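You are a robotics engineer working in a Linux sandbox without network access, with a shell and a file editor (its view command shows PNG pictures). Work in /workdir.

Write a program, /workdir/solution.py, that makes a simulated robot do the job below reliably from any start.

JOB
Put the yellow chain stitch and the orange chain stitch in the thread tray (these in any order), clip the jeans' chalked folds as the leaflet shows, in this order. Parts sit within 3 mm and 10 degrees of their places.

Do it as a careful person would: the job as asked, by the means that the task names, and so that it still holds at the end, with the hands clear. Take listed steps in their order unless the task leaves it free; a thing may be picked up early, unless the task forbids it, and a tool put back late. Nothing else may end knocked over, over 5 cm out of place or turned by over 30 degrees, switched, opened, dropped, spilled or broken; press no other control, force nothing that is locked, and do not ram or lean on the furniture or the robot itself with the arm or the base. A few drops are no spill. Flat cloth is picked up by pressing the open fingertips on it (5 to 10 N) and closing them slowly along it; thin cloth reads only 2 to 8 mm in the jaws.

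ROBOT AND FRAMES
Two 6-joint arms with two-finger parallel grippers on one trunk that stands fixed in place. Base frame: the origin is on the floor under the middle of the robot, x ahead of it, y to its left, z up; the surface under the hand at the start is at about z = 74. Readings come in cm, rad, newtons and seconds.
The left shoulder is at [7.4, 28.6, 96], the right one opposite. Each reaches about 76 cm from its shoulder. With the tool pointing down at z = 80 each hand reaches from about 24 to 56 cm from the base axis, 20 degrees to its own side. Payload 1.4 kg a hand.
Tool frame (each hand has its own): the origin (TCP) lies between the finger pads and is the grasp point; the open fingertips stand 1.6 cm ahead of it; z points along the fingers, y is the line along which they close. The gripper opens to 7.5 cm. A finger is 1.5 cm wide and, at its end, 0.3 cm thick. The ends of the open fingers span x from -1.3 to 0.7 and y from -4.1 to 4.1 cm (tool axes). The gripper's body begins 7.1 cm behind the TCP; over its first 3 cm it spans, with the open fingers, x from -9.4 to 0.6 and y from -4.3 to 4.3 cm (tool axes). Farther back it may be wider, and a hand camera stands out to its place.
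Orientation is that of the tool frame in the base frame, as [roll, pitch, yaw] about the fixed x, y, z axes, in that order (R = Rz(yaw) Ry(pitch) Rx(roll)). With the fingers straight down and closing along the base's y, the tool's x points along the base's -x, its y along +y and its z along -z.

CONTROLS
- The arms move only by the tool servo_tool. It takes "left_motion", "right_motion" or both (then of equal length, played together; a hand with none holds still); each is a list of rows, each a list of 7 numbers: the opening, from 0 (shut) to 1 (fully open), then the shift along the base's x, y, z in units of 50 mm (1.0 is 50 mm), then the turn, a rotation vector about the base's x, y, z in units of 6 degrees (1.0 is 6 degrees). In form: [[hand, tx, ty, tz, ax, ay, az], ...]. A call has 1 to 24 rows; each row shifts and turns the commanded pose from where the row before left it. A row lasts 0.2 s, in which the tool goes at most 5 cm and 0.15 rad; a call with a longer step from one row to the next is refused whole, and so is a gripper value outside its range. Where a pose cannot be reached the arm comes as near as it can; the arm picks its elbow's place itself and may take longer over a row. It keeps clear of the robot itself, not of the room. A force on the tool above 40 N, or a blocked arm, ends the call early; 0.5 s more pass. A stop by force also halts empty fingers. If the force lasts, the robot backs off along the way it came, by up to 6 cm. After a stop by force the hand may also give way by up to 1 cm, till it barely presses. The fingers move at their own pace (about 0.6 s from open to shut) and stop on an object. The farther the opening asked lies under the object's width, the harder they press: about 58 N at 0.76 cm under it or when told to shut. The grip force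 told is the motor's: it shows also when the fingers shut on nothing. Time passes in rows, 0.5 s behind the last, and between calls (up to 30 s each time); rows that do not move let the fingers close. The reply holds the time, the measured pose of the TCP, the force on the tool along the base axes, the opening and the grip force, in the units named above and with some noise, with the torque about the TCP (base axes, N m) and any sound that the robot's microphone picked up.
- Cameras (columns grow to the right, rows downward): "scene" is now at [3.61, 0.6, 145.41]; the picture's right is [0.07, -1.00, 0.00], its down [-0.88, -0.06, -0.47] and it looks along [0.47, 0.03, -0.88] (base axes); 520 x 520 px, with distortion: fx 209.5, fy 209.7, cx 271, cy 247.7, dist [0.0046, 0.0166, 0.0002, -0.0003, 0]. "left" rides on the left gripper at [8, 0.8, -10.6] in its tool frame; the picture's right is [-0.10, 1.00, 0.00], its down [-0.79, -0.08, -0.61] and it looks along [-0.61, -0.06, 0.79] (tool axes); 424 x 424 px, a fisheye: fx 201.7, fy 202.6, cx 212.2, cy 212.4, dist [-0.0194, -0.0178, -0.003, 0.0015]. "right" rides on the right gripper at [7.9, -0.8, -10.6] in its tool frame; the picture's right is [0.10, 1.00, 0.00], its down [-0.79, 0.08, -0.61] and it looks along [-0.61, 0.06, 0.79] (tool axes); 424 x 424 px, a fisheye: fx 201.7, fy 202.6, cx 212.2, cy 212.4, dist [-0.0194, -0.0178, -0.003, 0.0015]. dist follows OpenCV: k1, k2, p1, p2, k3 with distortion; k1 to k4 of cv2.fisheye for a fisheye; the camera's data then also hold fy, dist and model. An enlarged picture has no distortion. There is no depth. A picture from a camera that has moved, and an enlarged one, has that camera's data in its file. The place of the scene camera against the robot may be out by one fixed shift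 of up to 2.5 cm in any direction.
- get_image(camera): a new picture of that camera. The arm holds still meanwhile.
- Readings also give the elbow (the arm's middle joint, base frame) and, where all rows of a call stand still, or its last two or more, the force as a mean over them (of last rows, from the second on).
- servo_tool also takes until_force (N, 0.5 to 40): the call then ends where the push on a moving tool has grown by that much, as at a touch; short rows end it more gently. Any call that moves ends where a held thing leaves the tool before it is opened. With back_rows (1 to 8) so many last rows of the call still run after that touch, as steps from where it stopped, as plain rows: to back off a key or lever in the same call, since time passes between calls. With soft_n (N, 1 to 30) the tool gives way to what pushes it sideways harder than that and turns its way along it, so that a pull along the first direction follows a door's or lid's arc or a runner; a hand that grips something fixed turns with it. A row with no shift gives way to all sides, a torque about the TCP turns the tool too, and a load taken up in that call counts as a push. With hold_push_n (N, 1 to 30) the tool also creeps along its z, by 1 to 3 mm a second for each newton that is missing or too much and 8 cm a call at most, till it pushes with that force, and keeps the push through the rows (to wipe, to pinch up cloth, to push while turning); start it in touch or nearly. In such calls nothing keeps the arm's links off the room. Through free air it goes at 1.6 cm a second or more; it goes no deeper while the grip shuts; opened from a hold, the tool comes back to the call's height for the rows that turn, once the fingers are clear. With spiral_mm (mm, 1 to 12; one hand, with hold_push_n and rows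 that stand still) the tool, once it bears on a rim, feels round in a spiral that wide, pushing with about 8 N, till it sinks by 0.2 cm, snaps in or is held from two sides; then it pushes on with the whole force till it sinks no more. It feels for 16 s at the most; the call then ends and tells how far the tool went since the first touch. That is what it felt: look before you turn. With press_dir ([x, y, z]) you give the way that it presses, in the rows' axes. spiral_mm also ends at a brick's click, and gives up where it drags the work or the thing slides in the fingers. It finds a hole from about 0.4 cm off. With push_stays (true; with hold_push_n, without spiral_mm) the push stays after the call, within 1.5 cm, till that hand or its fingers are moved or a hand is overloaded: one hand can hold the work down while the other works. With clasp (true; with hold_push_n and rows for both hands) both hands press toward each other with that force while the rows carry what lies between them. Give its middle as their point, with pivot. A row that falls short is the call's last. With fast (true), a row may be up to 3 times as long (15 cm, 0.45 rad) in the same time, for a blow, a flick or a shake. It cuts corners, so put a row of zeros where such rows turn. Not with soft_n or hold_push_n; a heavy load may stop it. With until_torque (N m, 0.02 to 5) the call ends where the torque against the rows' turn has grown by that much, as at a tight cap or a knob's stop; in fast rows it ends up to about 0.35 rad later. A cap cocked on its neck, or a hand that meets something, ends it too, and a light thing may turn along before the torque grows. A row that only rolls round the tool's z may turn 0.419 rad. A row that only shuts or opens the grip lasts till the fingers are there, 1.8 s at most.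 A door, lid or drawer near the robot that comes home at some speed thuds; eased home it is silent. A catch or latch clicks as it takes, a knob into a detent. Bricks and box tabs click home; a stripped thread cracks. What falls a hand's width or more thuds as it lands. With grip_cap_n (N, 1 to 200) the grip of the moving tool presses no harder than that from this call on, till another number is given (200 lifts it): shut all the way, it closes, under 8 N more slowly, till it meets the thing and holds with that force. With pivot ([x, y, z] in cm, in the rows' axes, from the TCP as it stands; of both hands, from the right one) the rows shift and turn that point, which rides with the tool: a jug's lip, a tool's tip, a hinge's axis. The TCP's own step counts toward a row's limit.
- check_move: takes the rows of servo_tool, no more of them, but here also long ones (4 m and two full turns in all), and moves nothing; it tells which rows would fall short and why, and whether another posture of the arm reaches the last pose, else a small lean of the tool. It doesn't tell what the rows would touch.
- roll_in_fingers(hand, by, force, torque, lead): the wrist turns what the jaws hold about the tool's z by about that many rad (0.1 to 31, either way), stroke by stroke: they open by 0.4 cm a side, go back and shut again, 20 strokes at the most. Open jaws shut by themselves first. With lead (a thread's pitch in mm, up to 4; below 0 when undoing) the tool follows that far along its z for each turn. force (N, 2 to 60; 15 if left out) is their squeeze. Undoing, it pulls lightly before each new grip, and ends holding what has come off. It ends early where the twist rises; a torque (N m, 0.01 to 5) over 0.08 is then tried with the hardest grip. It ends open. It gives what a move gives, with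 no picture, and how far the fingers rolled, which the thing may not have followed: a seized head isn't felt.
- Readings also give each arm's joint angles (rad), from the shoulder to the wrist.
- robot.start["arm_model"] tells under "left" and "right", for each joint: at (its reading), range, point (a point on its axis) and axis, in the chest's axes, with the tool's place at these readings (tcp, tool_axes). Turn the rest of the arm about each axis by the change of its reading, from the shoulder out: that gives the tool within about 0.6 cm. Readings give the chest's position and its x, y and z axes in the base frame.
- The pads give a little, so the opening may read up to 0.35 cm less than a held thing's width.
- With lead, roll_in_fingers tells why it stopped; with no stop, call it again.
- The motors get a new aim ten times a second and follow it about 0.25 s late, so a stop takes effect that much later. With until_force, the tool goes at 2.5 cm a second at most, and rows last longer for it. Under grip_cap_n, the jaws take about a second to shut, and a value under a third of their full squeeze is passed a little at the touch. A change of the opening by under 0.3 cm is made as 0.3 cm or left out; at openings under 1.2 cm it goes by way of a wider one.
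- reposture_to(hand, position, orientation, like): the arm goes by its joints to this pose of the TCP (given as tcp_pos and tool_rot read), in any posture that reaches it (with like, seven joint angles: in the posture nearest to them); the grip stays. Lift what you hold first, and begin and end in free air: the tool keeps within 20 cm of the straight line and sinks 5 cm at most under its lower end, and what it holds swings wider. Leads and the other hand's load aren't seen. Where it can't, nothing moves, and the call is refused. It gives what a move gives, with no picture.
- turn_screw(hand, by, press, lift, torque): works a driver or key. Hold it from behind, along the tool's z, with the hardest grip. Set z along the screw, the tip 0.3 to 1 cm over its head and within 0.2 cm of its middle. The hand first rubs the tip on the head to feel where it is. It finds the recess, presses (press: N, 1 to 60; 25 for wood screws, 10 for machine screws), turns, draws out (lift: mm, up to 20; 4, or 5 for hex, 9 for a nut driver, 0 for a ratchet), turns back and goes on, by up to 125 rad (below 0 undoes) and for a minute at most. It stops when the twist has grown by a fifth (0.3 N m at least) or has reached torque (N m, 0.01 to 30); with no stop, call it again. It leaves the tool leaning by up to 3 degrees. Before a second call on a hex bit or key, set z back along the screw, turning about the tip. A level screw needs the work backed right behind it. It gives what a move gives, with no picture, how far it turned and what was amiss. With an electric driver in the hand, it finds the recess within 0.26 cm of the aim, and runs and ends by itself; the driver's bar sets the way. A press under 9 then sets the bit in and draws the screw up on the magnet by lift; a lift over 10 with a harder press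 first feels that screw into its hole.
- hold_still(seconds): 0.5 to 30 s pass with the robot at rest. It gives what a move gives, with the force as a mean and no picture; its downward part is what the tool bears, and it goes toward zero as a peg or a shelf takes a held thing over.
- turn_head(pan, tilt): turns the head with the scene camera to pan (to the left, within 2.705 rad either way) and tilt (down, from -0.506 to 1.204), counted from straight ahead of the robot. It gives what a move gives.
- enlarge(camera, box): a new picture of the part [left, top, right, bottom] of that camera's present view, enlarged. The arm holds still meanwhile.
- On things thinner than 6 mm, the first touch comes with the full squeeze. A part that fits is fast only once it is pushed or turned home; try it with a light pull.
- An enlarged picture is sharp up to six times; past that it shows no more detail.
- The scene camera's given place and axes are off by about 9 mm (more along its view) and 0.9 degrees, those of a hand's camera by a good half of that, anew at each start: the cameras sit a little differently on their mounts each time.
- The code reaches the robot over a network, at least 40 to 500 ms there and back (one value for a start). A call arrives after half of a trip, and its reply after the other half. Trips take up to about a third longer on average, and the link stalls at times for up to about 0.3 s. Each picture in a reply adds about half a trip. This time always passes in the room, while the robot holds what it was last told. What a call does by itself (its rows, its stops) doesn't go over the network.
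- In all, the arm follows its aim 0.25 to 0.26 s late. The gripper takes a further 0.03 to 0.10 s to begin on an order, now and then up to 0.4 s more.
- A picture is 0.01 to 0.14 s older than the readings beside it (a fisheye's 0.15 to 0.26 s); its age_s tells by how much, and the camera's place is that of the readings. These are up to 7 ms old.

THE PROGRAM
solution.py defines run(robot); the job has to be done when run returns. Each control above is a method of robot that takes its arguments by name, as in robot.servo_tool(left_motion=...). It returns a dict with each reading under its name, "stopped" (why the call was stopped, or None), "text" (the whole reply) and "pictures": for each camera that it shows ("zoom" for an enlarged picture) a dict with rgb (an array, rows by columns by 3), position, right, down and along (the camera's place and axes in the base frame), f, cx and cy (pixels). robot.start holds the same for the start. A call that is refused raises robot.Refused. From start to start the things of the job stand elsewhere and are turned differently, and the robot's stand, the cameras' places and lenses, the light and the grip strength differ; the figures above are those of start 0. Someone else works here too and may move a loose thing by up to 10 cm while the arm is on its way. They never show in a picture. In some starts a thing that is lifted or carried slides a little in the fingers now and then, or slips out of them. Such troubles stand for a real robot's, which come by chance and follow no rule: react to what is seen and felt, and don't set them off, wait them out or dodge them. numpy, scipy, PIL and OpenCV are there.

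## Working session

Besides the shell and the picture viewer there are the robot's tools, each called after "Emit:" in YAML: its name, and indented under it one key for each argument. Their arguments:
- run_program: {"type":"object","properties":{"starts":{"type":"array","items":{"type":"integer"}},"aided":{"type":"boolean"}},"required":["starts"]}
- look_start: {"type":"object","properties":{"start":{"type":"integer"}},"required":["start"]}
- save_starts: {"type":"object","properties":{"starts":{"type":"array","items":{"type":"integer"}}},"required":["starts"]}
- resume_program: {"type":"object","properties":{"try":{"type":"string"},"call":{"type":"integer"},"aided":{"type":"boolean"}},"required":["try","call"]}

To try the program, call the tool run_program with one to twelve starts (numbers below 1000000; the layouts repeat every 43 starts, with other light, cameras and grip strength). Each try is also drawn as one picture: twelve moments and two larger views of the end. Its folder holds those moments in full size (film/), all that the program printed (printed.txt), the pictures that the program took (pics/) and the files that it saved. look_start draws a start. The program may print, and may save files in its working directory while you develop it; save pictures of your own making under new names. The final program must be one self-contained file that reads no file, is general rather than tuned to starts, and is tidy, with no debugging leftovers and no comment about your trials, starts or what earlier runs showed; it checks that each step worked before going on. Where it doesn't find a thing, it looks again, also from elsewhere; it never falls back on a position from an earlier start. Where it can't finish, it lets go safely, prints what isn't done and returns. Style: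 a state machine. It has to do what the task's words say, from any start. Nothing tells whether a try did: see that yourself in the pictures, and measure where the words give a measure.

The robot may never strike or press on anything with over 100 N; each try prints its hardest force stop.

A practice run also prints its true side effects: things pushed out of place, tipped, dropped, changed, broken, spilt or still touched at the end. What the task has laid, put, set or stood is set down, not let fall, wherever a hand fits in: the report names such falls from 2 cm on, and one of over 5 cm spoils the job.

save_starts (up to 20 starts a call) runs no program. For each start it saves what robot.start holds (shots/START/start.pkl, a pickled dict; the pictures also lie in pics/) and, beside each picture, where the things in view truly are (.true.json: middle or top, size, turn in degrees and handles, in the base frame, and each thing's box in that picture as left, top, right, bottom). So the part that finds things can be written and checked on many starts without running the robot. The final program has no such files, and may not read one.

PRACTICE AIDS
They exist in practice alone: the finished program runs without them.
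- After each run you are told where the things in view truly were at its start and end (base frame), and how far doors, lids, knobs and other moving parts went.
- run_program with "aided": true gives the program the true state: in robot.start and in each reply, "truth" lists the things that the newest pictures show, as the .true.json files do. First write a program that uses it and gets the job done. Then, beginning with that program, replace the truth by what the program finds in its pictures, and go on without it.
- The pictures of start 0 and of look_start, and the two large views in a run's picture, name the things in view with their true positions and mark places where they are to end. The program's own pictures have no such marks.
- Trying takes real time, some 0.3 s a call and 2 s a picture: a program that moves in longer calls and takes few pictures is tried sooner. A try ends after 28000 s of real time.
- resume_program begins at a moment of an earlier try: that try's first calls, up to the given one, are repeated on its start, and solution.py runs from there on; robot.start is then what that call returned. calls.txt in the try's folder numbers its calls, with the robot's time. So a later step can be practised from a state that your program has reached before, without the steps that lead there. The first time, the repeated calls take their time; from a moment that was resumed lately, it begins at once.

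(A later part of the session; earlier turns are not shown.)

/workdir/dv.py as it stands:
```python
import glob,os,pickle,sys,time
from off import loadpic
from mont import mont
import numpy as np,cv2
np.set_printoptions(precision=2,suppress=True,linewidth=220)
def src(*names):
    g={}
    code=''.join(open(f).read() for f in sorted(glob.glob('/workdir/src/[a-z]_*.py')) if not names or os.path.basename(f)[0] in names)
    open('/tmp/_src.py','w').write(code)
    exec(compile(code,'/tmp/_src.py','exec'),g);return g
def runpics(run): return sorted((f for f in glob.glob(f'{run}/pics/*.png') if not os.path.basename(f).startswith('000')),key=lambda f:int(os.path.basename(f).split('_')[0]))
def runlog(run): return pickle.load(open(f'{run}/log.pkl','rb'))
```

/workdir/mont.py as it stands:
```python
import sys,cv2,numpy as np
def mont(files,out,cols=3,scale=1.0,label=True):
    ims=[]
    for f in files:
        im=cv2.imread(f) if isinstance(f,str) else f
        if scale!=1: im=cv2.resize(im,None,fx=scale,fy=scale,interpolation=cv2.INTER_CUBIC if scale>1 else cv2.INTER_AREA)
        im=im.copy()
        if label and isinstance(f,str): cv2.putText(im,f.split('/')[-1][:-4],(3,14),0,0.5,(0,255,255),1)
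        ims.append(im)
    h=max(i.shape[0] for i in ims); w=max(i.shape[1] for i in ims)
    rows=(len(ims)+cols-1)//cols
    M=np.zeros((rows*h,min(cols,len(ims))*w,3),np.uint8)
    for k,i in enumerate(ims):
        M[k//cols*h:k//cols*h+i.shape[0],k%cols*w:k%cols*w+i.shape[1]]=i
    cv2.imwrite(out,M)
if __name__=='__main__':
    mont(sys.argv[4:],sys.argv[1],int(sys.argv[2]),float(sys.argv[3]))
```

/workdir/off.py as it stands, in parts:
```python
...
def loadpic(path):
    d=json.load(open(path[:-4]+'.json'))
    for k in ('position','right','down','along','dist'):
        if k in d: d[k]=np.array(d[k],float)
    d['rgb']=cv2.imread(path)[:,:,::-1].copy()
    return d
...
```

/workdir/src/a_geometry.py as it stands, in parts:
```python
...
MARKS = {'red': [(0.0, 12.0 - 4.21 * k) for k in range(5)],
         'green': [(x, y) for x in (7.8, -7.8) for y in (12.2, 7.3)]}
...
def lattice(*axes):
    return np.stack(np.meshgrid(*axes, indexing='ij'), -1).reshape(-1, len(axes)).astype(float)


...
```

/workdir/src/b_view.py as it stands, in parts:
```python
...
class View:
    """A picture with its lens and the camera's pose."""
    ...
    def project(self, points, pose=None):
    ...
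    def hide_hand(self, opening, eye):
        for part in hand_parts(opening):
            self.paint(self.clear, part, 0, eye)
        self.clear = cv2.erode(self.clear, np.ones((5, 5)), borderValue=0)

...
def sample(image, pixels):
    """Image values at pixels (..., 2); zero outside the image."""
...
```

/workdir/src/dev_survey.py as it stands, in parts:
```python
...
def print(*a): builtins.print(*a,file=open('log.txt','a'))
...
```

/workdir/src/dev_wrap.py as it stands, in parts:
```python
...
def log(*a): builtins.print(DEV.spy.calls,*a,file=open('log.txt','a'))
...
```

```bash
cd /workdir; cut -c1-210 runs/016_start0/log.txt
```

```text
0 survey t=0
5   again jeans [0. 0. 0.]
5   again tray [ 0. 30.  0.]
5   board True [40.51  7.79 -0.58] [40.5  6.   0. ]
9   look right pics [2, 3] OK pred [ 0.67  1.74 -0.42 -0.22  3.75 -2.43] jeans [0. 0. 0.] tries 1
14   look right pics [5, 6] OK pred [-0.04  0.53 -0.2   0.48 -0.98  0.22] jeans [0. 0. 0.] tries 1
20   look right pics [8, 9] OK pred [-0.02  0.05 -0.02  0.03 -0.15 -0.01] jeans [0. 0. 0.] tries 1
24   look right pics [10, 11] OK pred [-0.06 -0.19 -0.07  0.01 -0.08  0.05] jeans [0. 0. 0.] tries 1
29   look left pics [12, 13] OK pred [ 0.47  1.27 -0.24  2.73 -0.32 -1.88] jeans [ 0.    0.01 -0.  ] tries 1
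34   look left pics [15, 16] OK pred [-0.72  0.08  0.03  0.31 -0.27  0.07] jeans [ 0.    0.01 -0.01] tries 1
40   look left pics [18, 19] OK pred [-0.09  0.03 -0.04 -0.08 -0.09 -0.12] jeans [ 0.    0.02 -0.01] tries 1
44   look left pics [20, 21] OK pred [-0.09  0.11 -0.08  0.3  -0.13  0.08] jeans [ 0.    0.03 -0.02] tries 1
44 find_thread t=76
50   look left pics [22, 23, 24, 25] OK pred [-0.02 -0.17 -0.1   0.01  0.03 -0.16] jeans [ 0.    0.04 -0.02] tries 1
50   again tray [ 0. 30.  0.]
50   strands n57 out57 [-3.3 11.3 75.2]..[-1.1 16.5 78.2] n58 out58 [ 1.  11.8 75.5]..[ 3.3 16.3 78.4]
50 reach_thread t=82
54   look left pics [26, 27] OK pred [ 0.04 -0.07 -0.06  0.2  -0.09  0.07] jeans [ 0.    0.04 -0.02] tries 1
54   strands n44 out44 [-3.3 11.3 75.2]..[-0.9 16.5 78.4] n35 out35 [ 1.6 12.5 75.2]..[ 3.2 16.5 77.8]
54   grasp left [-2.7  14.42 79.35] h-69 t0 w 0.0 cost 0.9 cpu 0.2
54 pinch_thread t=90
56   grip 0 -> 0.0 [-2.73 14.48 79.49] h-69 t0
56 pull_thread t=94
58 lay_thread t=102
64   grip 3.2 -> 3.19 [-8.22 30.93 77.59] h0 t-5
65 find_thread t=132
71   look left pics [28, 29, 30, 31] OK pred [-0.04  0.04 -0.07 -0.1  -0.    0.07] jeans [ 0.    0.04 -0.02] tries 1
71   again tray [ 0. 30.  0.]
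71   strands n56 out56 [-3.4 11.3 75.2]..[-1.1 16.5 77.9] n60 out60 [ 1.  11.6 75.2]..[ 3.4 16.5 78.4]
71 reach_thread t=136
75   look left pics [32, 33] OK pred [ 0.01 -0.01 -0.03  0.04 -0.05  0.02] jeans [ 0.    0.04 -0.02] tries 1
75   strands n44 out44 [-3.3 11.6 75.2]..[-1.3 16.5 77.9]
75   grasp left [-2.74 14.39 79.35] h-88 t0 w 0.0 cost 0.6 cpu 0.3
75 pinch_thread t=145
77     shift [-0.29 -0.09 -0.41] -> [-2.63 14.4  79.39] lead [-0.4  -0.09 -0.46] F [0.4, 1.0, 1.2] w 2.2
78   grip 0 -> 0.0 [-2.67 14.4  79.34] h-88 t-0
78 pull_thread t=151
80 lay_thread t=160
86   grip 3.2 -> 3.19 [-8.   29.44 77.66] h0 t-5
87 find_thread t=189
93   look left pics [34, 35, 36, 37] OK pred [-0.02  0.01 -0.04 -0.14 -0.1   0.05] jeans [ 0.    0.03 -0.02] tries 1
93   again tray [ 0. 30.  0.]
93   strands n131 out0 [-5.1 26.8 75.4]..[ 9.2 32.4 75.4] n59 out59 [ 1.  11.3 75.2]..[ 3.3 16.5 78.4]
93 reach_thread t=194
98   look left pics [38, 39] OK pred [-0.02  0.09 -0.02  0.17  0.12 -0.06] jeans [ 0.    0.04 -0.02] tries 1
98   strands n36 out36 [ 1.1 11.3 76.9]..[ 3.  15.6 78.4]
98   grasp left [ 2.8  14.66 79.35] h71 t0 w 0.0 cost 0.2 cpu 0.3
98 pinch_thread t=203
100     shift [-0.5  -0.15 -0.43] -> [ 2.93 14.74 79.35] lead [-0.64 -0.23 -0.43] F [1.1, 1.6, 1.8] w 2.2
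101     shift [-0.14 -0.08 -0.  ] -> [ 2.92 14.72 79.35] lead [-0.77 -0.29 -0.44] F [1.5, 1.3, 1.1] w 2.2
102     shift [-0.13 -0.06 -0.  ] -> [ 2.9  14.71 79.34] lead [-0.88 -0.34 -0.43] F [0.7, 1.3, 1.6] w 2.2
103     shift [-0.11 -0.05  0.01] -> [ 2.89 14.65 79.34] lead [-0.98 -0.33 -0.42] F [5.3, 0.1, 1.2] w 2.2
104   grip 0 -> 0.0 [ 2.71 14.66 79.33] h72 t-0
104 pull_thread t=213
106 lay_thread t=222
111   grip 3.2 -> 3.19 [ 9.22 31.01 77.99] h0 t-5
112 find_thread t=246
119   look left pics [40, 41, 42, 43] OK pred [-0.   -0.   -0.02 -0.05 -0.03 -0.  ] jeans [ 0.    0.04 -0.02] tries 1
119   again tray [ 0. 30.  0.]
119   strands n124 out0 [-5.  26.8 75.4]..[ 9.2 32.4 75.4] n61 out61 [ 1.  11.4 75.2]..[ 3.3 16.5 78.4] n18 out18 [18.5 46.1 74.1]..[20.6 47.4 74.1]
119 reach_thread t=252
123   look left pics [44, 45] OK pred [-0.02  0.08 -0.01  0.02  0.05 -0.06] jeans [ 0.    0.04 -0.02] tries 1
123   strands n34 out34 [ 0.9 11.3 76.5]..[ 2.9 15.8 78.4]
123   grasp left [ 2.79 14.37 79.35] h53 t0 w 0.0 cost 0.4 cpu 0.3
123 pinch_thread t=259
125     shift [-0.71 -0.27 -0.62] -> [ 2.88 14.44 79.32] lead [-0.81 -0.34 -0.59] F [1.7, 0.7, 1.8] w 2.2
126     shift [-0.1  -0.07  0.03] -> [ 2.86 14.43 79.32] lead [-0.89 -0.4  -0.56] F [2.7, 0.7, 1.4] w 2.2
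127   grip 0 -> 0.0 [ 3.19 14.29 79.37] h53 t-1
127 pull_thread t=266
129 lay_thread t=274
134   grip 3.2 -> 3.19 [ 9.3  29.56 78.05] h0 t-5
135 find_thread t=299
141   look left pics [46, 47, 48, 49] OK pred [-0.   -0.01 -0.02 -0.1   0.05  0.07] jeans [ 0.    0.04 -0.03] tries 1
141   again tray [ 0. 30.  0.]
141   strands n15 out0 [-7.9 25.5 75.4]..[-7.8 28.  75.9] n126 out0 [-5.2 26.8 75.4]..[ 9.2 32.4 75.4] n58 out58 [ 1.  11.8 75.8]..[ 2.4 16.6 78.4]
141 reach_thread t=303
145   look left pics [50, 51] OK pred [-0.01 -0.02 -0.    0.01 -0.05  0.06] jeans [ 0.    0.03 -0.02] tries 1
145   strands n27 out27 [ 1.3 12.9 75.7]..[ 2.5 16.6 77.8]
145   grasp left [ 2.25 14.39 79.35] h-87 t0 w 0.0 cost 0.9 cpu 0.3
145 pinch_thread t=311
147     shift [-0.86 -0.33 -0.57] -> [ 2.02 14.68 79.11] lead [-0.63 -0.61 -0.33] F [1.5, 0.4, -0.2] w 2.2
148     shift [ 0.24 -0.29  0.24] -> [ 2.15 14.46 79.34] lead [-0.51 -0.7  -0.33] F [-1.2, 0.4, 1.2] w 2.2
149     shift [ 0.11 -0.08  0.01] -> [ 2.41 14.2  79.53] lead [-0.67 -0.52 -0.51] F [-2.2, 1.3, 0.4] w 2.2
150     shift [-0.16  0.18 -0.18] -> [ 2.44 14.26 79.43] lead [-0.86 -0.4  -0.58] F [-0.1, -0.2, 0.7] w 2.2
151     shift [-0.19  0.12 -0.08] -> [ 2.38 14.34 79.35] lead [-0.99 -0.35 -0.58] F [2.7, -1.0, 0.8] w 2.2
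152   grip 0 -> 0.0 [ 2.3  14.35 79.34] h-86 t0
152 pull_thread t=322
154 lay_thread t=331
159   grip 3.2 -> 3.19 [-7.53 31.31 77.75] h0 t-5
160 find_thread t=356
166   look left pics [52, 53, 54, 55] OK pred [-0.   -0.   -0.   -0.08  0.01 -0.03] jeans [ 0.    0.03 -0.03] tries 1
166   again tray [ 0. 30.  0.]
166   strands n218 out0 [-5.2 26.8 75.4]..[10.  33.8 75.4]
166 find_thread t=360
172   look left pics [56, 57, 58, 59] OK pred [-0.03  0.05 -0.04 -0.12 -0.05  0.14] jeans [ 0.    0.03 -0.03] tries 1
172   again tray [ 0. 30.  0.]
172   strands n212 out0 [-5.2 26.8 75.4]..[10.  33.8 75.4]
172 find_clips t=368
176   overview [60, 61, 62] True [ 1.18  0.2  -2.38  0.17 -0.01 -0.02] tries 1
176   unseen red [ -9.95 -24.97  77.2 ] S-5/0 m0.94 TRUE [-10.  -25.   77.2] yaw 0 tilt 0
176   unseen red [ -4.94 -24.98  77.2 ] S172/0 m0.94 TRUE [ -5.  -25.   77.2] yaw 0 tilt 0
176   unseen red [  0.01 -24.95  77.2 ] S-6/0 m0.93 TRUE [  0.  -25.   77.2] yaw 0 tilt 0
176   unseen red [  4.97 -24.95  77.2 ] S-6/0 m0.92 TRUE [  5.  -25.   77.2] yaw 0 tilt 0
176   unseen red [  9.98 -24.96  77.2 ] S-5/0 m0.93 TRUE [ 10.  -25.   77.2] yaw 0 tilt 0
176   unseen green [ -4.38 -38.81  74.55] L-68w m0.85 TRUE [ -4.4 -38.9  74.6] yaw 22 tilt 90
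176   unseen green [ -2.54 -29.67  76.7 ] S-1/0 m0.95 TRUE [ -2.6 -29.7  76.7] yaw -175 tilt 0
176   unseen green [-13.06 -35.23  76.7 ] S52/0 m0.92 TRUE [-13.1 -35.3  76.7] yaw 57 tilt 0
176   unseen green [ -1.2  -40.75  75.8 ] S31/0 m0.89 TRUE [ -1.2 -40.8  75.8] yaw -157 tilt 0
176 inspect_clips t=376
181   look right pics [63, 64, 65] OK pred [-0.02 -0.03  0.02 -0.01 -0.17 -0.14] jeans [ 0.    0.03 -0.03] tries 1
181   refit True red [ -9.98 -24.95  77.2 ] S1/0 m0.99 TRUE [-10.  -25.   77.2] yaw 0 tilt 0
181   refit True red [ -5.06 -24.98  77.2 ] S2/0 m0.96 TRUE [ -5.  -25.   77.2] yaw 0 tilt 0
181 inspect_clips t=389
186   look right pics [66, 67, 68] OK pred [-0.07  0.04 -0.05 -0.02 -0.01  0.17] jeans [ 0.    0.03 -0.03] tries 1
186   refit True red [ -0.01 -24.95  77.2 ] S2/0 m0.98 TRUE [  0.  -25.   77.2] yaw 0 tilt 0
186   refit True red [  4.9  -24.98  77.2 ] S2/0 m0.97 TRUE [  5.  -25.   77.2] yaw 0 tilt 0
186 inspect_clips t=395
190   look right pics [69, 70] OK pred [-0.11  0.01 -0.01 -0.05  0.12  0.13] jeans [ 0.    0.03 -0.03] tries 1
190   refit True red [  9.94 -24.96  77.2 ] S2/0 m0.98 TRUE [ 10.  -25.   77.2] yaw 0 tilt 0
190 inspect_clips t=401
195   look right pics [71, 72, 73] OK pred [ 0.04 -0.03 -0.02  0.21 -0.2  -0.04] jeans [ 0.    0.03 -0.03] tries 1
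195   refit True green [ -4.4  -38.86  74.55] L-69w m0.98 TRUE [ -4.4 -38.9  74.6] yaw 22 tilt 90
195   refit True green [ -1.28 -40.75  75.8 ] S23/0 m0.98 TRUE [ -1.2 -40.8  75.8] yaw -157 tilt 0
195 inspect_clips t=407
199   look right pics [74, 75] OK pred [ 0.03 -0.07 -0.01  0.06 -0.04 -0.12] jeans [ 0.    0.03 -0.03] tries 1
199   refit True green [ -2.63 -29.65  76.7 ] S7/0 m0.98 TRUE [ -2.6 -29.7  76.7] yaw -175 tilt 0
199 inspect_clips t=413
203   look right pics [76, 77] OK pred [ 0.04  0.    0.09  0.14 -0.12  0.17] jeans [ 0.    0.03 -0.03] tries 1
203   refit True green [-13.11 -35.25  76.7 ] S54/0 m0.98 TRUE [-13.1 -35.3  76.7] yaw 57 tilt 0
203 inspect_clips t=418
203 choose_clip t=418
203   grasp left [-10.41 -24.96  79.37] h-179 t18 w 1.1 cost 2.1 cpu 0.3
203 reach_clip t=418
209   look left pics [78, 79] OK pred [-0.21  0.2  -0.32  0.46 -0.15 -0.02] jeans [ 0.    0.03 -0.03] tries 1
209   refit True red [ -9.95 -24.93  77.2 ] S1/0 m0.97 TRUE [-10.  -25.   77.2] yaw 0 tilt 0
209   grasp left [-10.38 -24.93  79.37] h-179 t18 w 1.1 cost 2.2 cpu 0.5
209 grip_clip t=436
211   grip 0 -> 1.03 [ -9.41 -24.72  80.15] h-179 t18
211 carry_clip t=442
213   goal red [ 0.01 12.03 80.  ] S90/0 m1.00
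213 aim_clip t=449
216   look left pics [80, 81] OK pred [ 0.05 -0.22 -0.09 -0.23 -0.19 -0.3 ] jeans [ 0.    0.04 -0.02] tries 1
216   held [-1.48  0.    2.95] change [-0.03  0.    0.32 -0.   -1.03  0.  ] at [ 1.05 12.27 82.86] m1.00 TRUE [ 1.  12.4 83.2] yaw 90 tilt 1
217     shift [-1.   -0.32 -0.34] -> [ 0.07 12.53 85.63] lead [-0.98 -0.54 -0.59] F [0.0, 0.4, 0.9] w 1.03
220   look left pics [82, 83] OK pred [ 0.11 -0.11 -0.1  -0.01 -0.17 -0.06] jeans [ 0.    0.04 -0.02] tries 1
220   held [-1.47 -0.    3.  ] change [ 0.01 -0.    0.05  0.    0.53  0.  ] at [ 0.14 12.25 82.29] m0.96 TRUE [ 0.1 12.4 82.7] yaw 90 tilt 1
223   look left pics [84, 85] OK pred [ 0.08 -0.1  -0.09  0.01 -0.15 -0.05] jeans [ 0.    0.05 -0.01] tries 1
223   held [-1.46 -0.    2.99] change [ 0.01  0.   -0.01 -0.    0.34  0.  ] at [ 0.13 12.25 82.29] m0.96 TRUE [ 0.1 12.4 82.7] yaw 90 tilt 1
226   look left pics [86, 87] OK pred [ 0.08 -0.09 -0.08  0.03 -0.1  -0.07] jeans [ 0.    0.05 -0.01] tries 1
226   held [-1.46  0.    2.98] change [ 0.01  0.   -0.01 -0.    0.03 -0.  ] at [ 0.13 12.26 82.3 ] m0.96 TRUE [ 0.1 12.4 82.7] yaw 90 tilt 1
226 set_clip t=459
227     shift [-0.07 -0.15 -0.35] -> [ 0.14 12.53 85.35] lead [-1.04 -0.57 -0.7 ] F [0.8, 0.1, 0.9] w 1.03
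228     shift [-0.06 -0.09 -0.35] -> [ 0.13 12.49 84.98] lead [-1.09 -0.62 -0.68] F [-0.2, -0.2, 0.7] w 1.03
229     shift [-0.05 -0.06 -0.35] -> [ 0.04 12.37 84.58] lead [-1.05 -0.56 -0.63] F [-0.4, 0.9, 0.7] w 1.03
230     shift [-0.    0.01 -0.35] -> [ 0.   12.37 84.28] lead [-1.01 -0.55 -0.67] F [-0.4, 1.5, 1.2] w 1.03
231     shift [ 0.01  0.01 -0.35] -> [ 0.03 12.37 83.93] lead [-1.03 -0.54 -0.67] F [-0.3, -0.4, 0.8] w 1.03
232     shift [-0.01  0.01 -0.35] -> [ 0.05 12.36 83.53] lead [-1.05 -0.52 -0.62] F [0.6, 0.6, -0.9] w 1.03
233     shift [-0.01  0.01 -0.35] -> [ 0.03 12.35 83.19] lead [-1.04 -0.5  -0.63] F [0.7, -0.3, 1.0] w 1.03
234     shift [-0.01  0.02 -0.35] -> [ 0.05 12.33 82.9 ] lead [-1.08 -0.45 -0.68] F [-0.2, 0.5, 0.7] w 1.03
235     shift [-0.02  0.03 -0.35] -> [ 0.06 12.33 82.86] lead [-1.11 -0.43 -0.99] F [-0.2, -1.1, 3.0] w 1.03
236     shift [-0.03  0.03 -0.35] -> [ 0.09 12.34 82.83] lead [-1.17 -0.41 -1.31] F [1.1, -0.8, 4.1] w 1.03
237     shift [-0.06  0.01 -0.35] -> [ 0.16 12.39 82.81] lead [-1.3  -0.44 -1.63] F [1.9, -1.6, 6.2] w 1.03
238     shift [-0.12 -0.03 -0.35] -> [ 0.15 12.34 82.78] lead [-1.41 -0.43 -1.95] F [0.9, -3.4, 6.7] w 1.03
239     shift [0.  0.  0.9] -> [ 0.07 12.37 82.86] lead [-1.33 -0.46 -1.13] F [2.2, -2.6, 3.2] w 1.03
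240   grip 2.5 -> 2.53 [-0.28 12.49 82.57] h-90 t20
241 check_clip t=480
244   look left pics [88, 89] OK pred [ 0.02 -0.19 -0.07 -0.03 -0.09 -0.06] jeans [ 0.    0.06 -0.  ] tries 1
248   look left pics [90, 91] OK pred [-0.05 -0.02  0.04  0.15 -0.12 -0.16] jeans [-0.    0.05  0.  ] tries 1
248   CHECK red [ 0.03 12.06 79.89] S90/1 m0.97 m0.95 placed [0] TRUE [ 0.  12.1 80. ] yaw 89 tilt 0
248 END t=488 cpu 28
```

View /workdir/runs/016_start0/film.png

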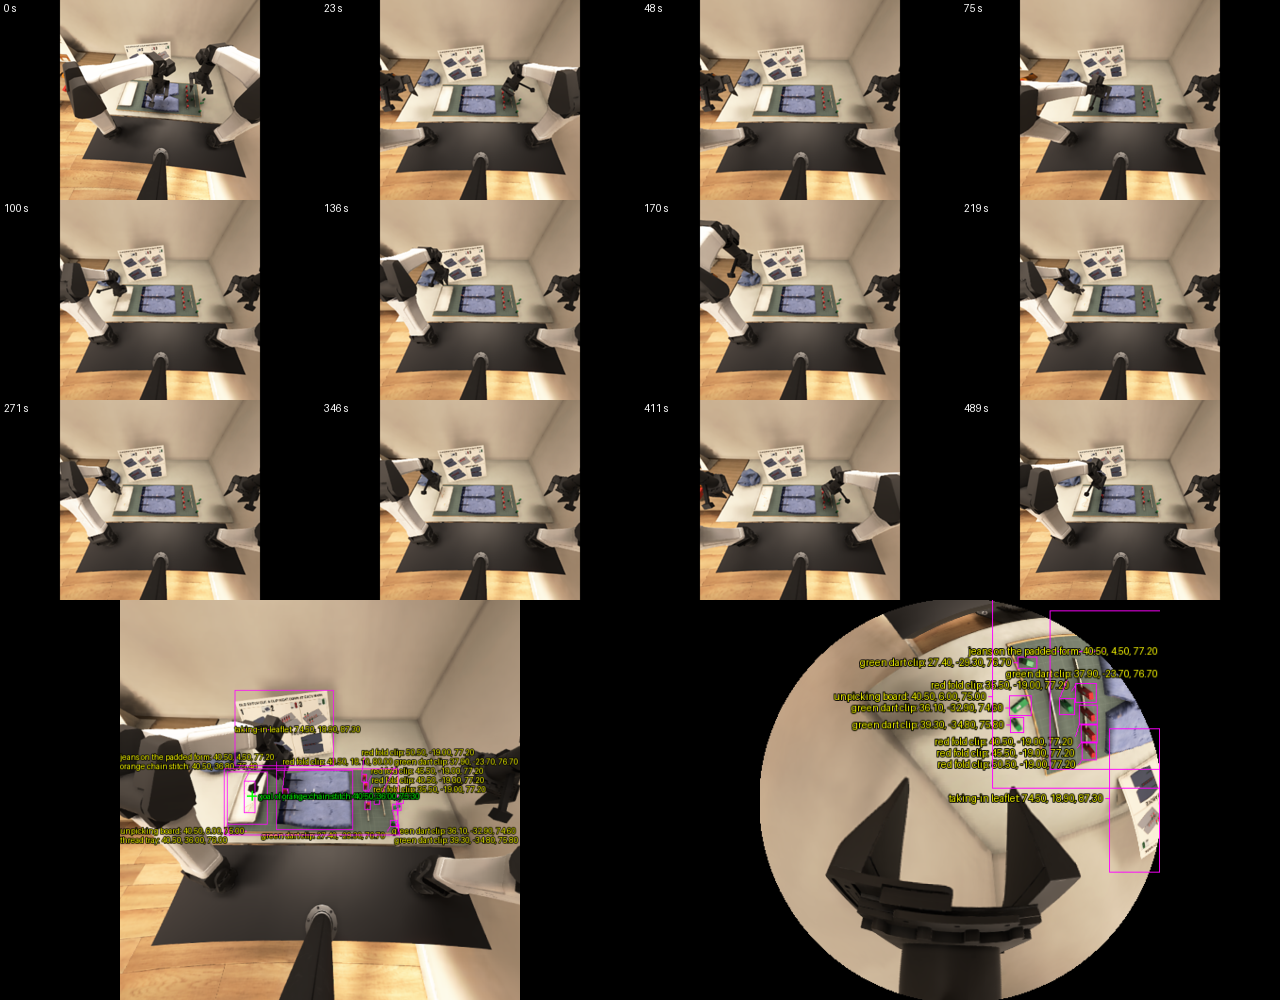

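```bash
cd /workdir; grep -il goal shots/*/pics/*.json start0/pics/* 2>/dev/null | head; python - <<'EOF'
import json,glob
d=json.load(open(sorted(glob.glob('shots/1/pics/*scene*true*'))[0]))
print(json.dumps(d)[:1500])
EOF
cat > dl.py <<'EOF'
from dv import *
globals().update(src())
def load(run):
    P=runpics(run);LOG=pickle.load(open(run+'/log.pkl','rb'))
    def views(e):
        V=[View(loadpic(P[n]),e['pose']) for n in e['n']]
        if 'w' in e:
            for v in V: v.hide_hand(e['w'],e['eye'])
        return V
    return LOG,views
def ortho(v,x0,x1,y0,y1,z,res):
    X=lattice(np.arange(x1,x0,-res),np.arange(y1,y0,-res),(z,)).reshape(len(np.arange(x1,x0,-res)),-1,3)
    return np.clip(sample(v.rgb,v.project(X.reshape(-1,3))).reshape(X.shape)[...,::-1],0,255).astype(np.uint8).copy()
def pics(run,ns,out='m1.png',cols=4,scale=1):
    P=runpics(run);mont([P[n] for n in ns],out,cols,scale)
EOF
python - <<'EOF'
from dl import *
pics('runs/016_start0',[53,54,55,79,83,87,89,91],cols=4,scale=.9)
EOF
```

```text
{"time_s": 0.0, "things": [{"name": "tray", "top": [50.5, 21.0, 75.3], "size": [25.6, 11.4], "yaw": 0.0}, {"name": "red fold clip", "centre": [40.5, -34.0, 77.2], "size": [1.5, 1.1, 4.6], "yaw": 0.0, "tilt": 0, "foot_top_z": [74.9, 79.5], "box": [325, 238, 332, 248]}, {"name": "red fold clip", "centre": [45.5, -34.0, 77.2], "size": [1.5, 1.1, 4.6], "yaw": 0.0, "tilt": 0, "foot_top_z": [74.9, 79.5], "box": [321, 227, 327, 237]}, {"name": "red fold clip", "centre": [50.5, -34.0, 77.2], "size": [1.5, 1.1, 4.6], "yaw": 0.0, "tilt": 0, "foot_top_z": [74.9, 79.5], "box": [316, 218, 322, 228]}, {"name": "red fold clip", "centre": [55.5, -34.0, 77.2], "size": [1.5, 1.1, 4.6], "yaw": 0.0, "tilt": 0, "foot_top_z": [74.9, 79.5], "box": [312, 209, 317, 219]}, {"name": "red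 fold clip", "centre": [60.5, -34.0, 77.2], "size": [1.5, 1.1, 4.6], "yaw": 0.0, "tilt": 0, "foot_top_z": [74.9, 79.5], "box": [308, 201, 313, 210]}, {"name": "green dart clip", "centre": [46.8, -48.7, 75.8], "size": [1.3, 1.1, 3.6], "yaw": -22.0, "tilt": 0, "foot_top_z": [74.0, 77.6], "box": [352, 221, 358, 229]}, {"name": "green dart clip", "centre": [52.9, -38.4, 76.7], "size": [1.3, 1.1, 3.6], "yaw": 166.0, "tilt": 0, "foot_top_z": [74.9, 78.5], "box": [324, 214, 329, 221]}, {"name": "green dart clip", "centre": [41.1, -50.4, 75.8], "size": [1.3, 1.1, 3.6], "yaw": -2.0, "tilt": 0, "foot_top_z": [74.0, 77.6], "box": [362, 231, 369, 239]}, {"name": "green dart clip", "centre": [59.8, -47.9, 74.6], "size": [1.3, 1.1, 3
```

View /workdir/m1.png

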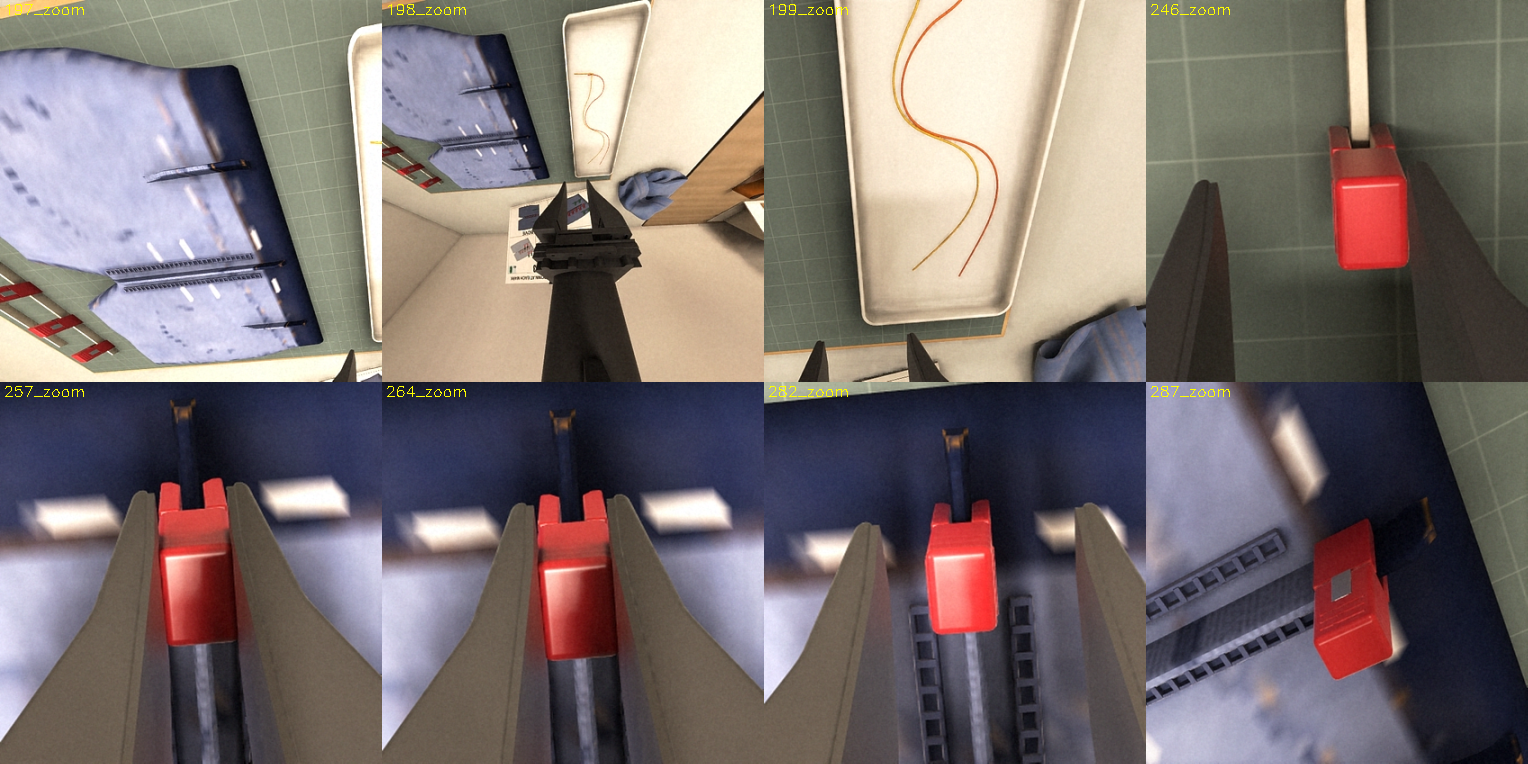

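```bash
cd /workdir; python - <<'EOF'
from dl import *
LOG,views=load('runs/016_start0')
P=runpics('runs/016_start0')
for n in (53,54,55,57,58,59):
    p=loadpic(P[n]);print(n,p['f'],p['cx'],p['cy'],p['along'])
print([l for l in open('runs/016_start0/calls.txt')][162:172])
e=[e for e in LOG if 61 in e['n']][0];V=views(e)
e2=[e for e in LOG if 53 in e['n']][0]
ims=[]
for v in (V[2],views(e2)[1]):
    im=ortho(v,-14,14,-10,16,77.65,.035)
    for c,ms in MARKS.items():
        for x,y in ms:
            for s in(-1,1):
                cv2.line(im,(int((16-y)/.035),int((14-x-s*3.3)/.035)),(int((16-y)/.035),int((14-x-s*3.9)/.035)),(0,0,255),1)
    ims.append(im)
mont(ims,'m1.png',2,1)
EOF
ls runs/010_start0/pics/; python mont.py m2.png 2 1.7 $(ls runs/010_start0/pics/*zoom.png | head -2)
```

```text
53 190.5 408.4 408.4 [ 0.67 -0.07 -0.74]
54 98.8 211.8 211.8 [ 0.67 -0.07 -0.74]
55 393.9 98.4 420.4 [ 0.67 -0.07 -0.74]
57 438.2 217.4 399.0 [ 0.21 -0.73 -0.65]
58 98.8 211.8 211.8 [ 0.21 -0.73 -0.65]
59 181.4 34.8 388.9 [ 0.21 -0.73 -0.65]
['163 360.0 s get_image\n', '164 360.5 s enlarge\n', '165 360.9 s enlarge\n', '166 361.4 s enlarge\n', '167 366.6 s servo_tool\n', '168 367.9 s hold_still\n', '169 368.2 s get_image\n', '170 368.7 s enlarge\n', '171 369.1 s enlarge\n', '172 369.5 s enlarge\n']
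000_left.json
000_left.png
000_right.json
000_right.png
000_scene.json
000_scene.png
002_left.json
002_left.png
003_zoom.json
003_zoom.png
004_left.json
004_left.png
005_zoom.json
005_zoom.png
008_left.json
008_left.png
009_zoom.json
009_zoom.png
```

View /workdir/m1.png

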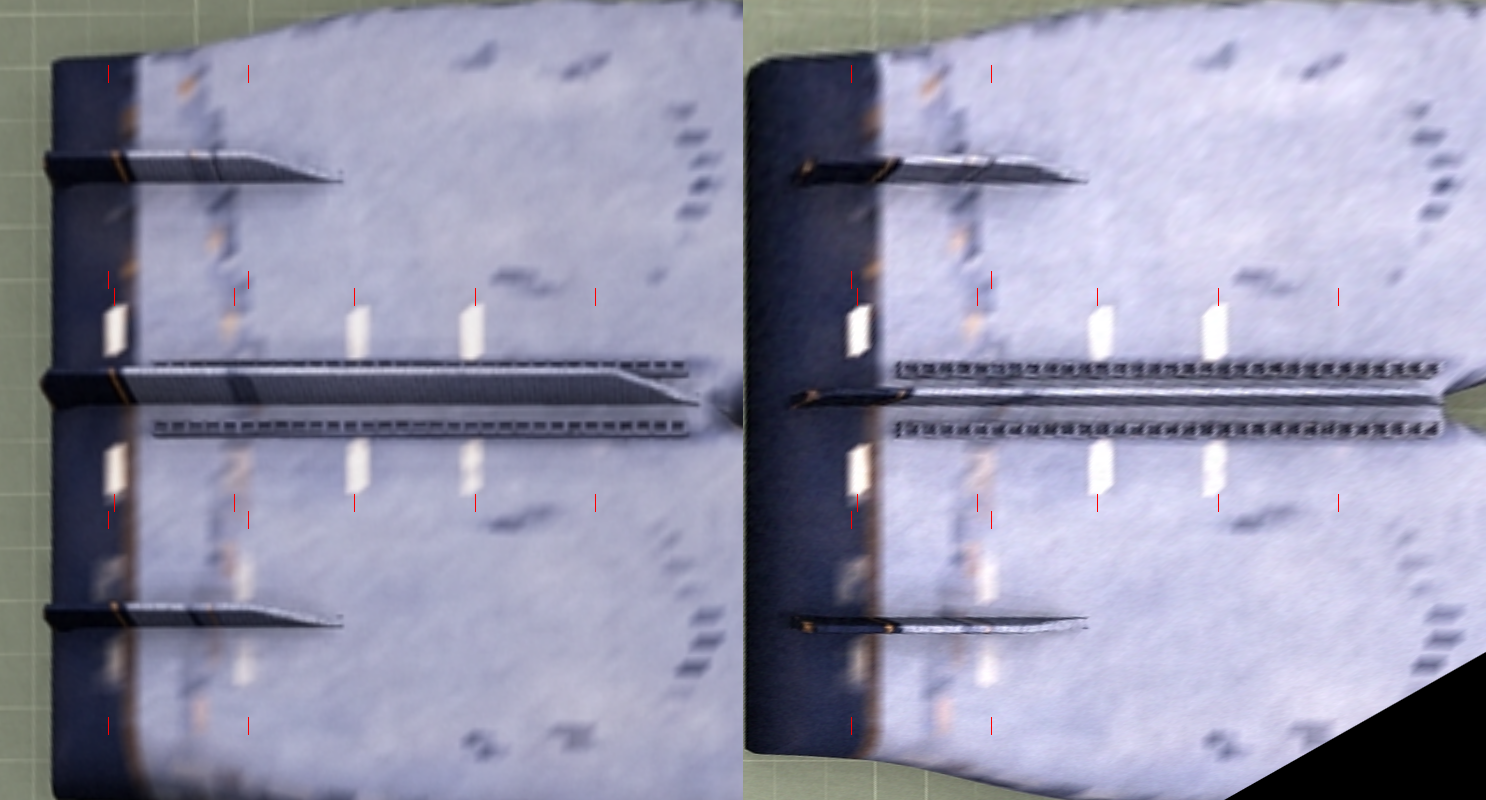

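View /workdir/m2.png

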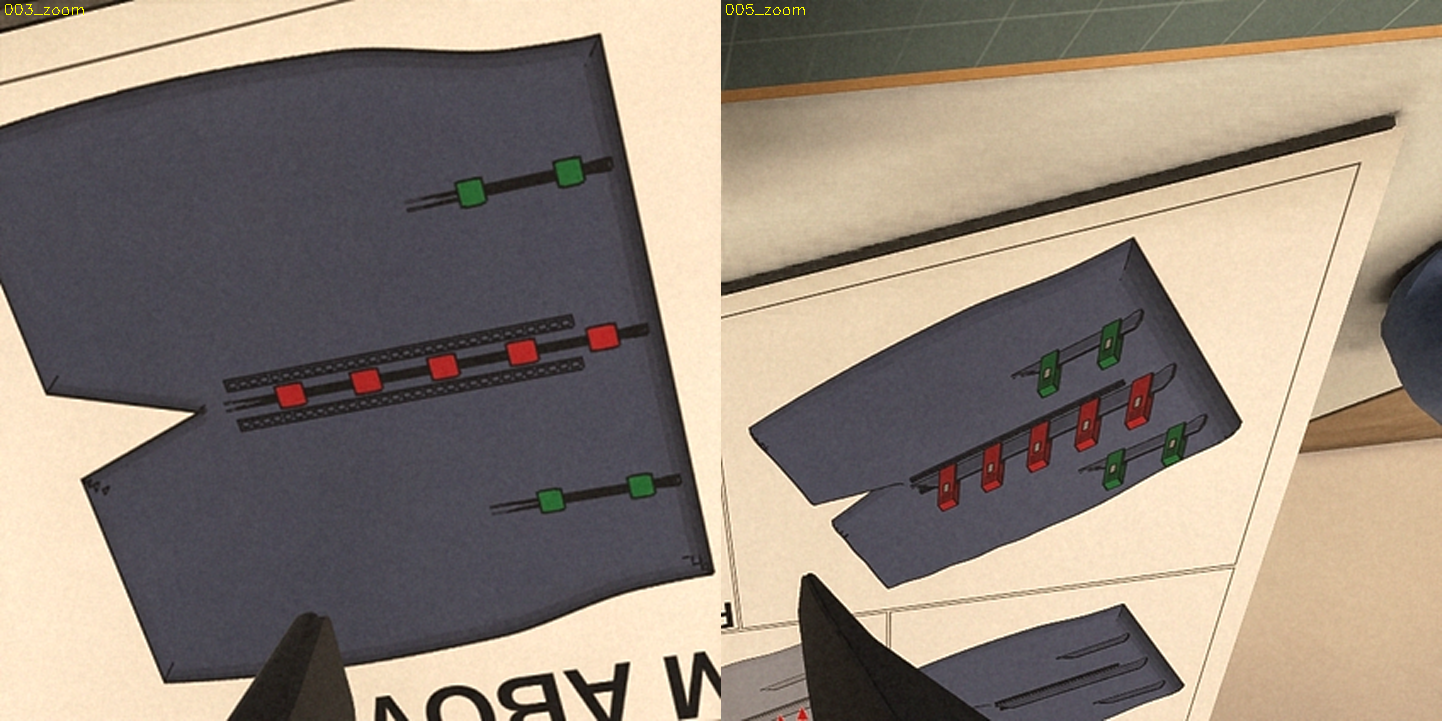

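```bash
cd /workdir; python - <<'EOF'
from dl import *
LOG,views=load('runs/016_start0')
ims=[]
for n in (35,53,57):
    e=[e for e in LOG if n in e['n']][0];V=views(e)
    im=np.zeros_like(ortho(V[0],-15,15,21,39,75.4,.05))
    for v in (V[0],V[1],V[3]):
        o=ortho(v,-15,15,21,39,75.4,.05);m=o.sum(2)>0;im[m]=o[m]
    ims.append(im)
mont(ims,'m1.png',3,1)
EOF
```

```text
(no output)
```

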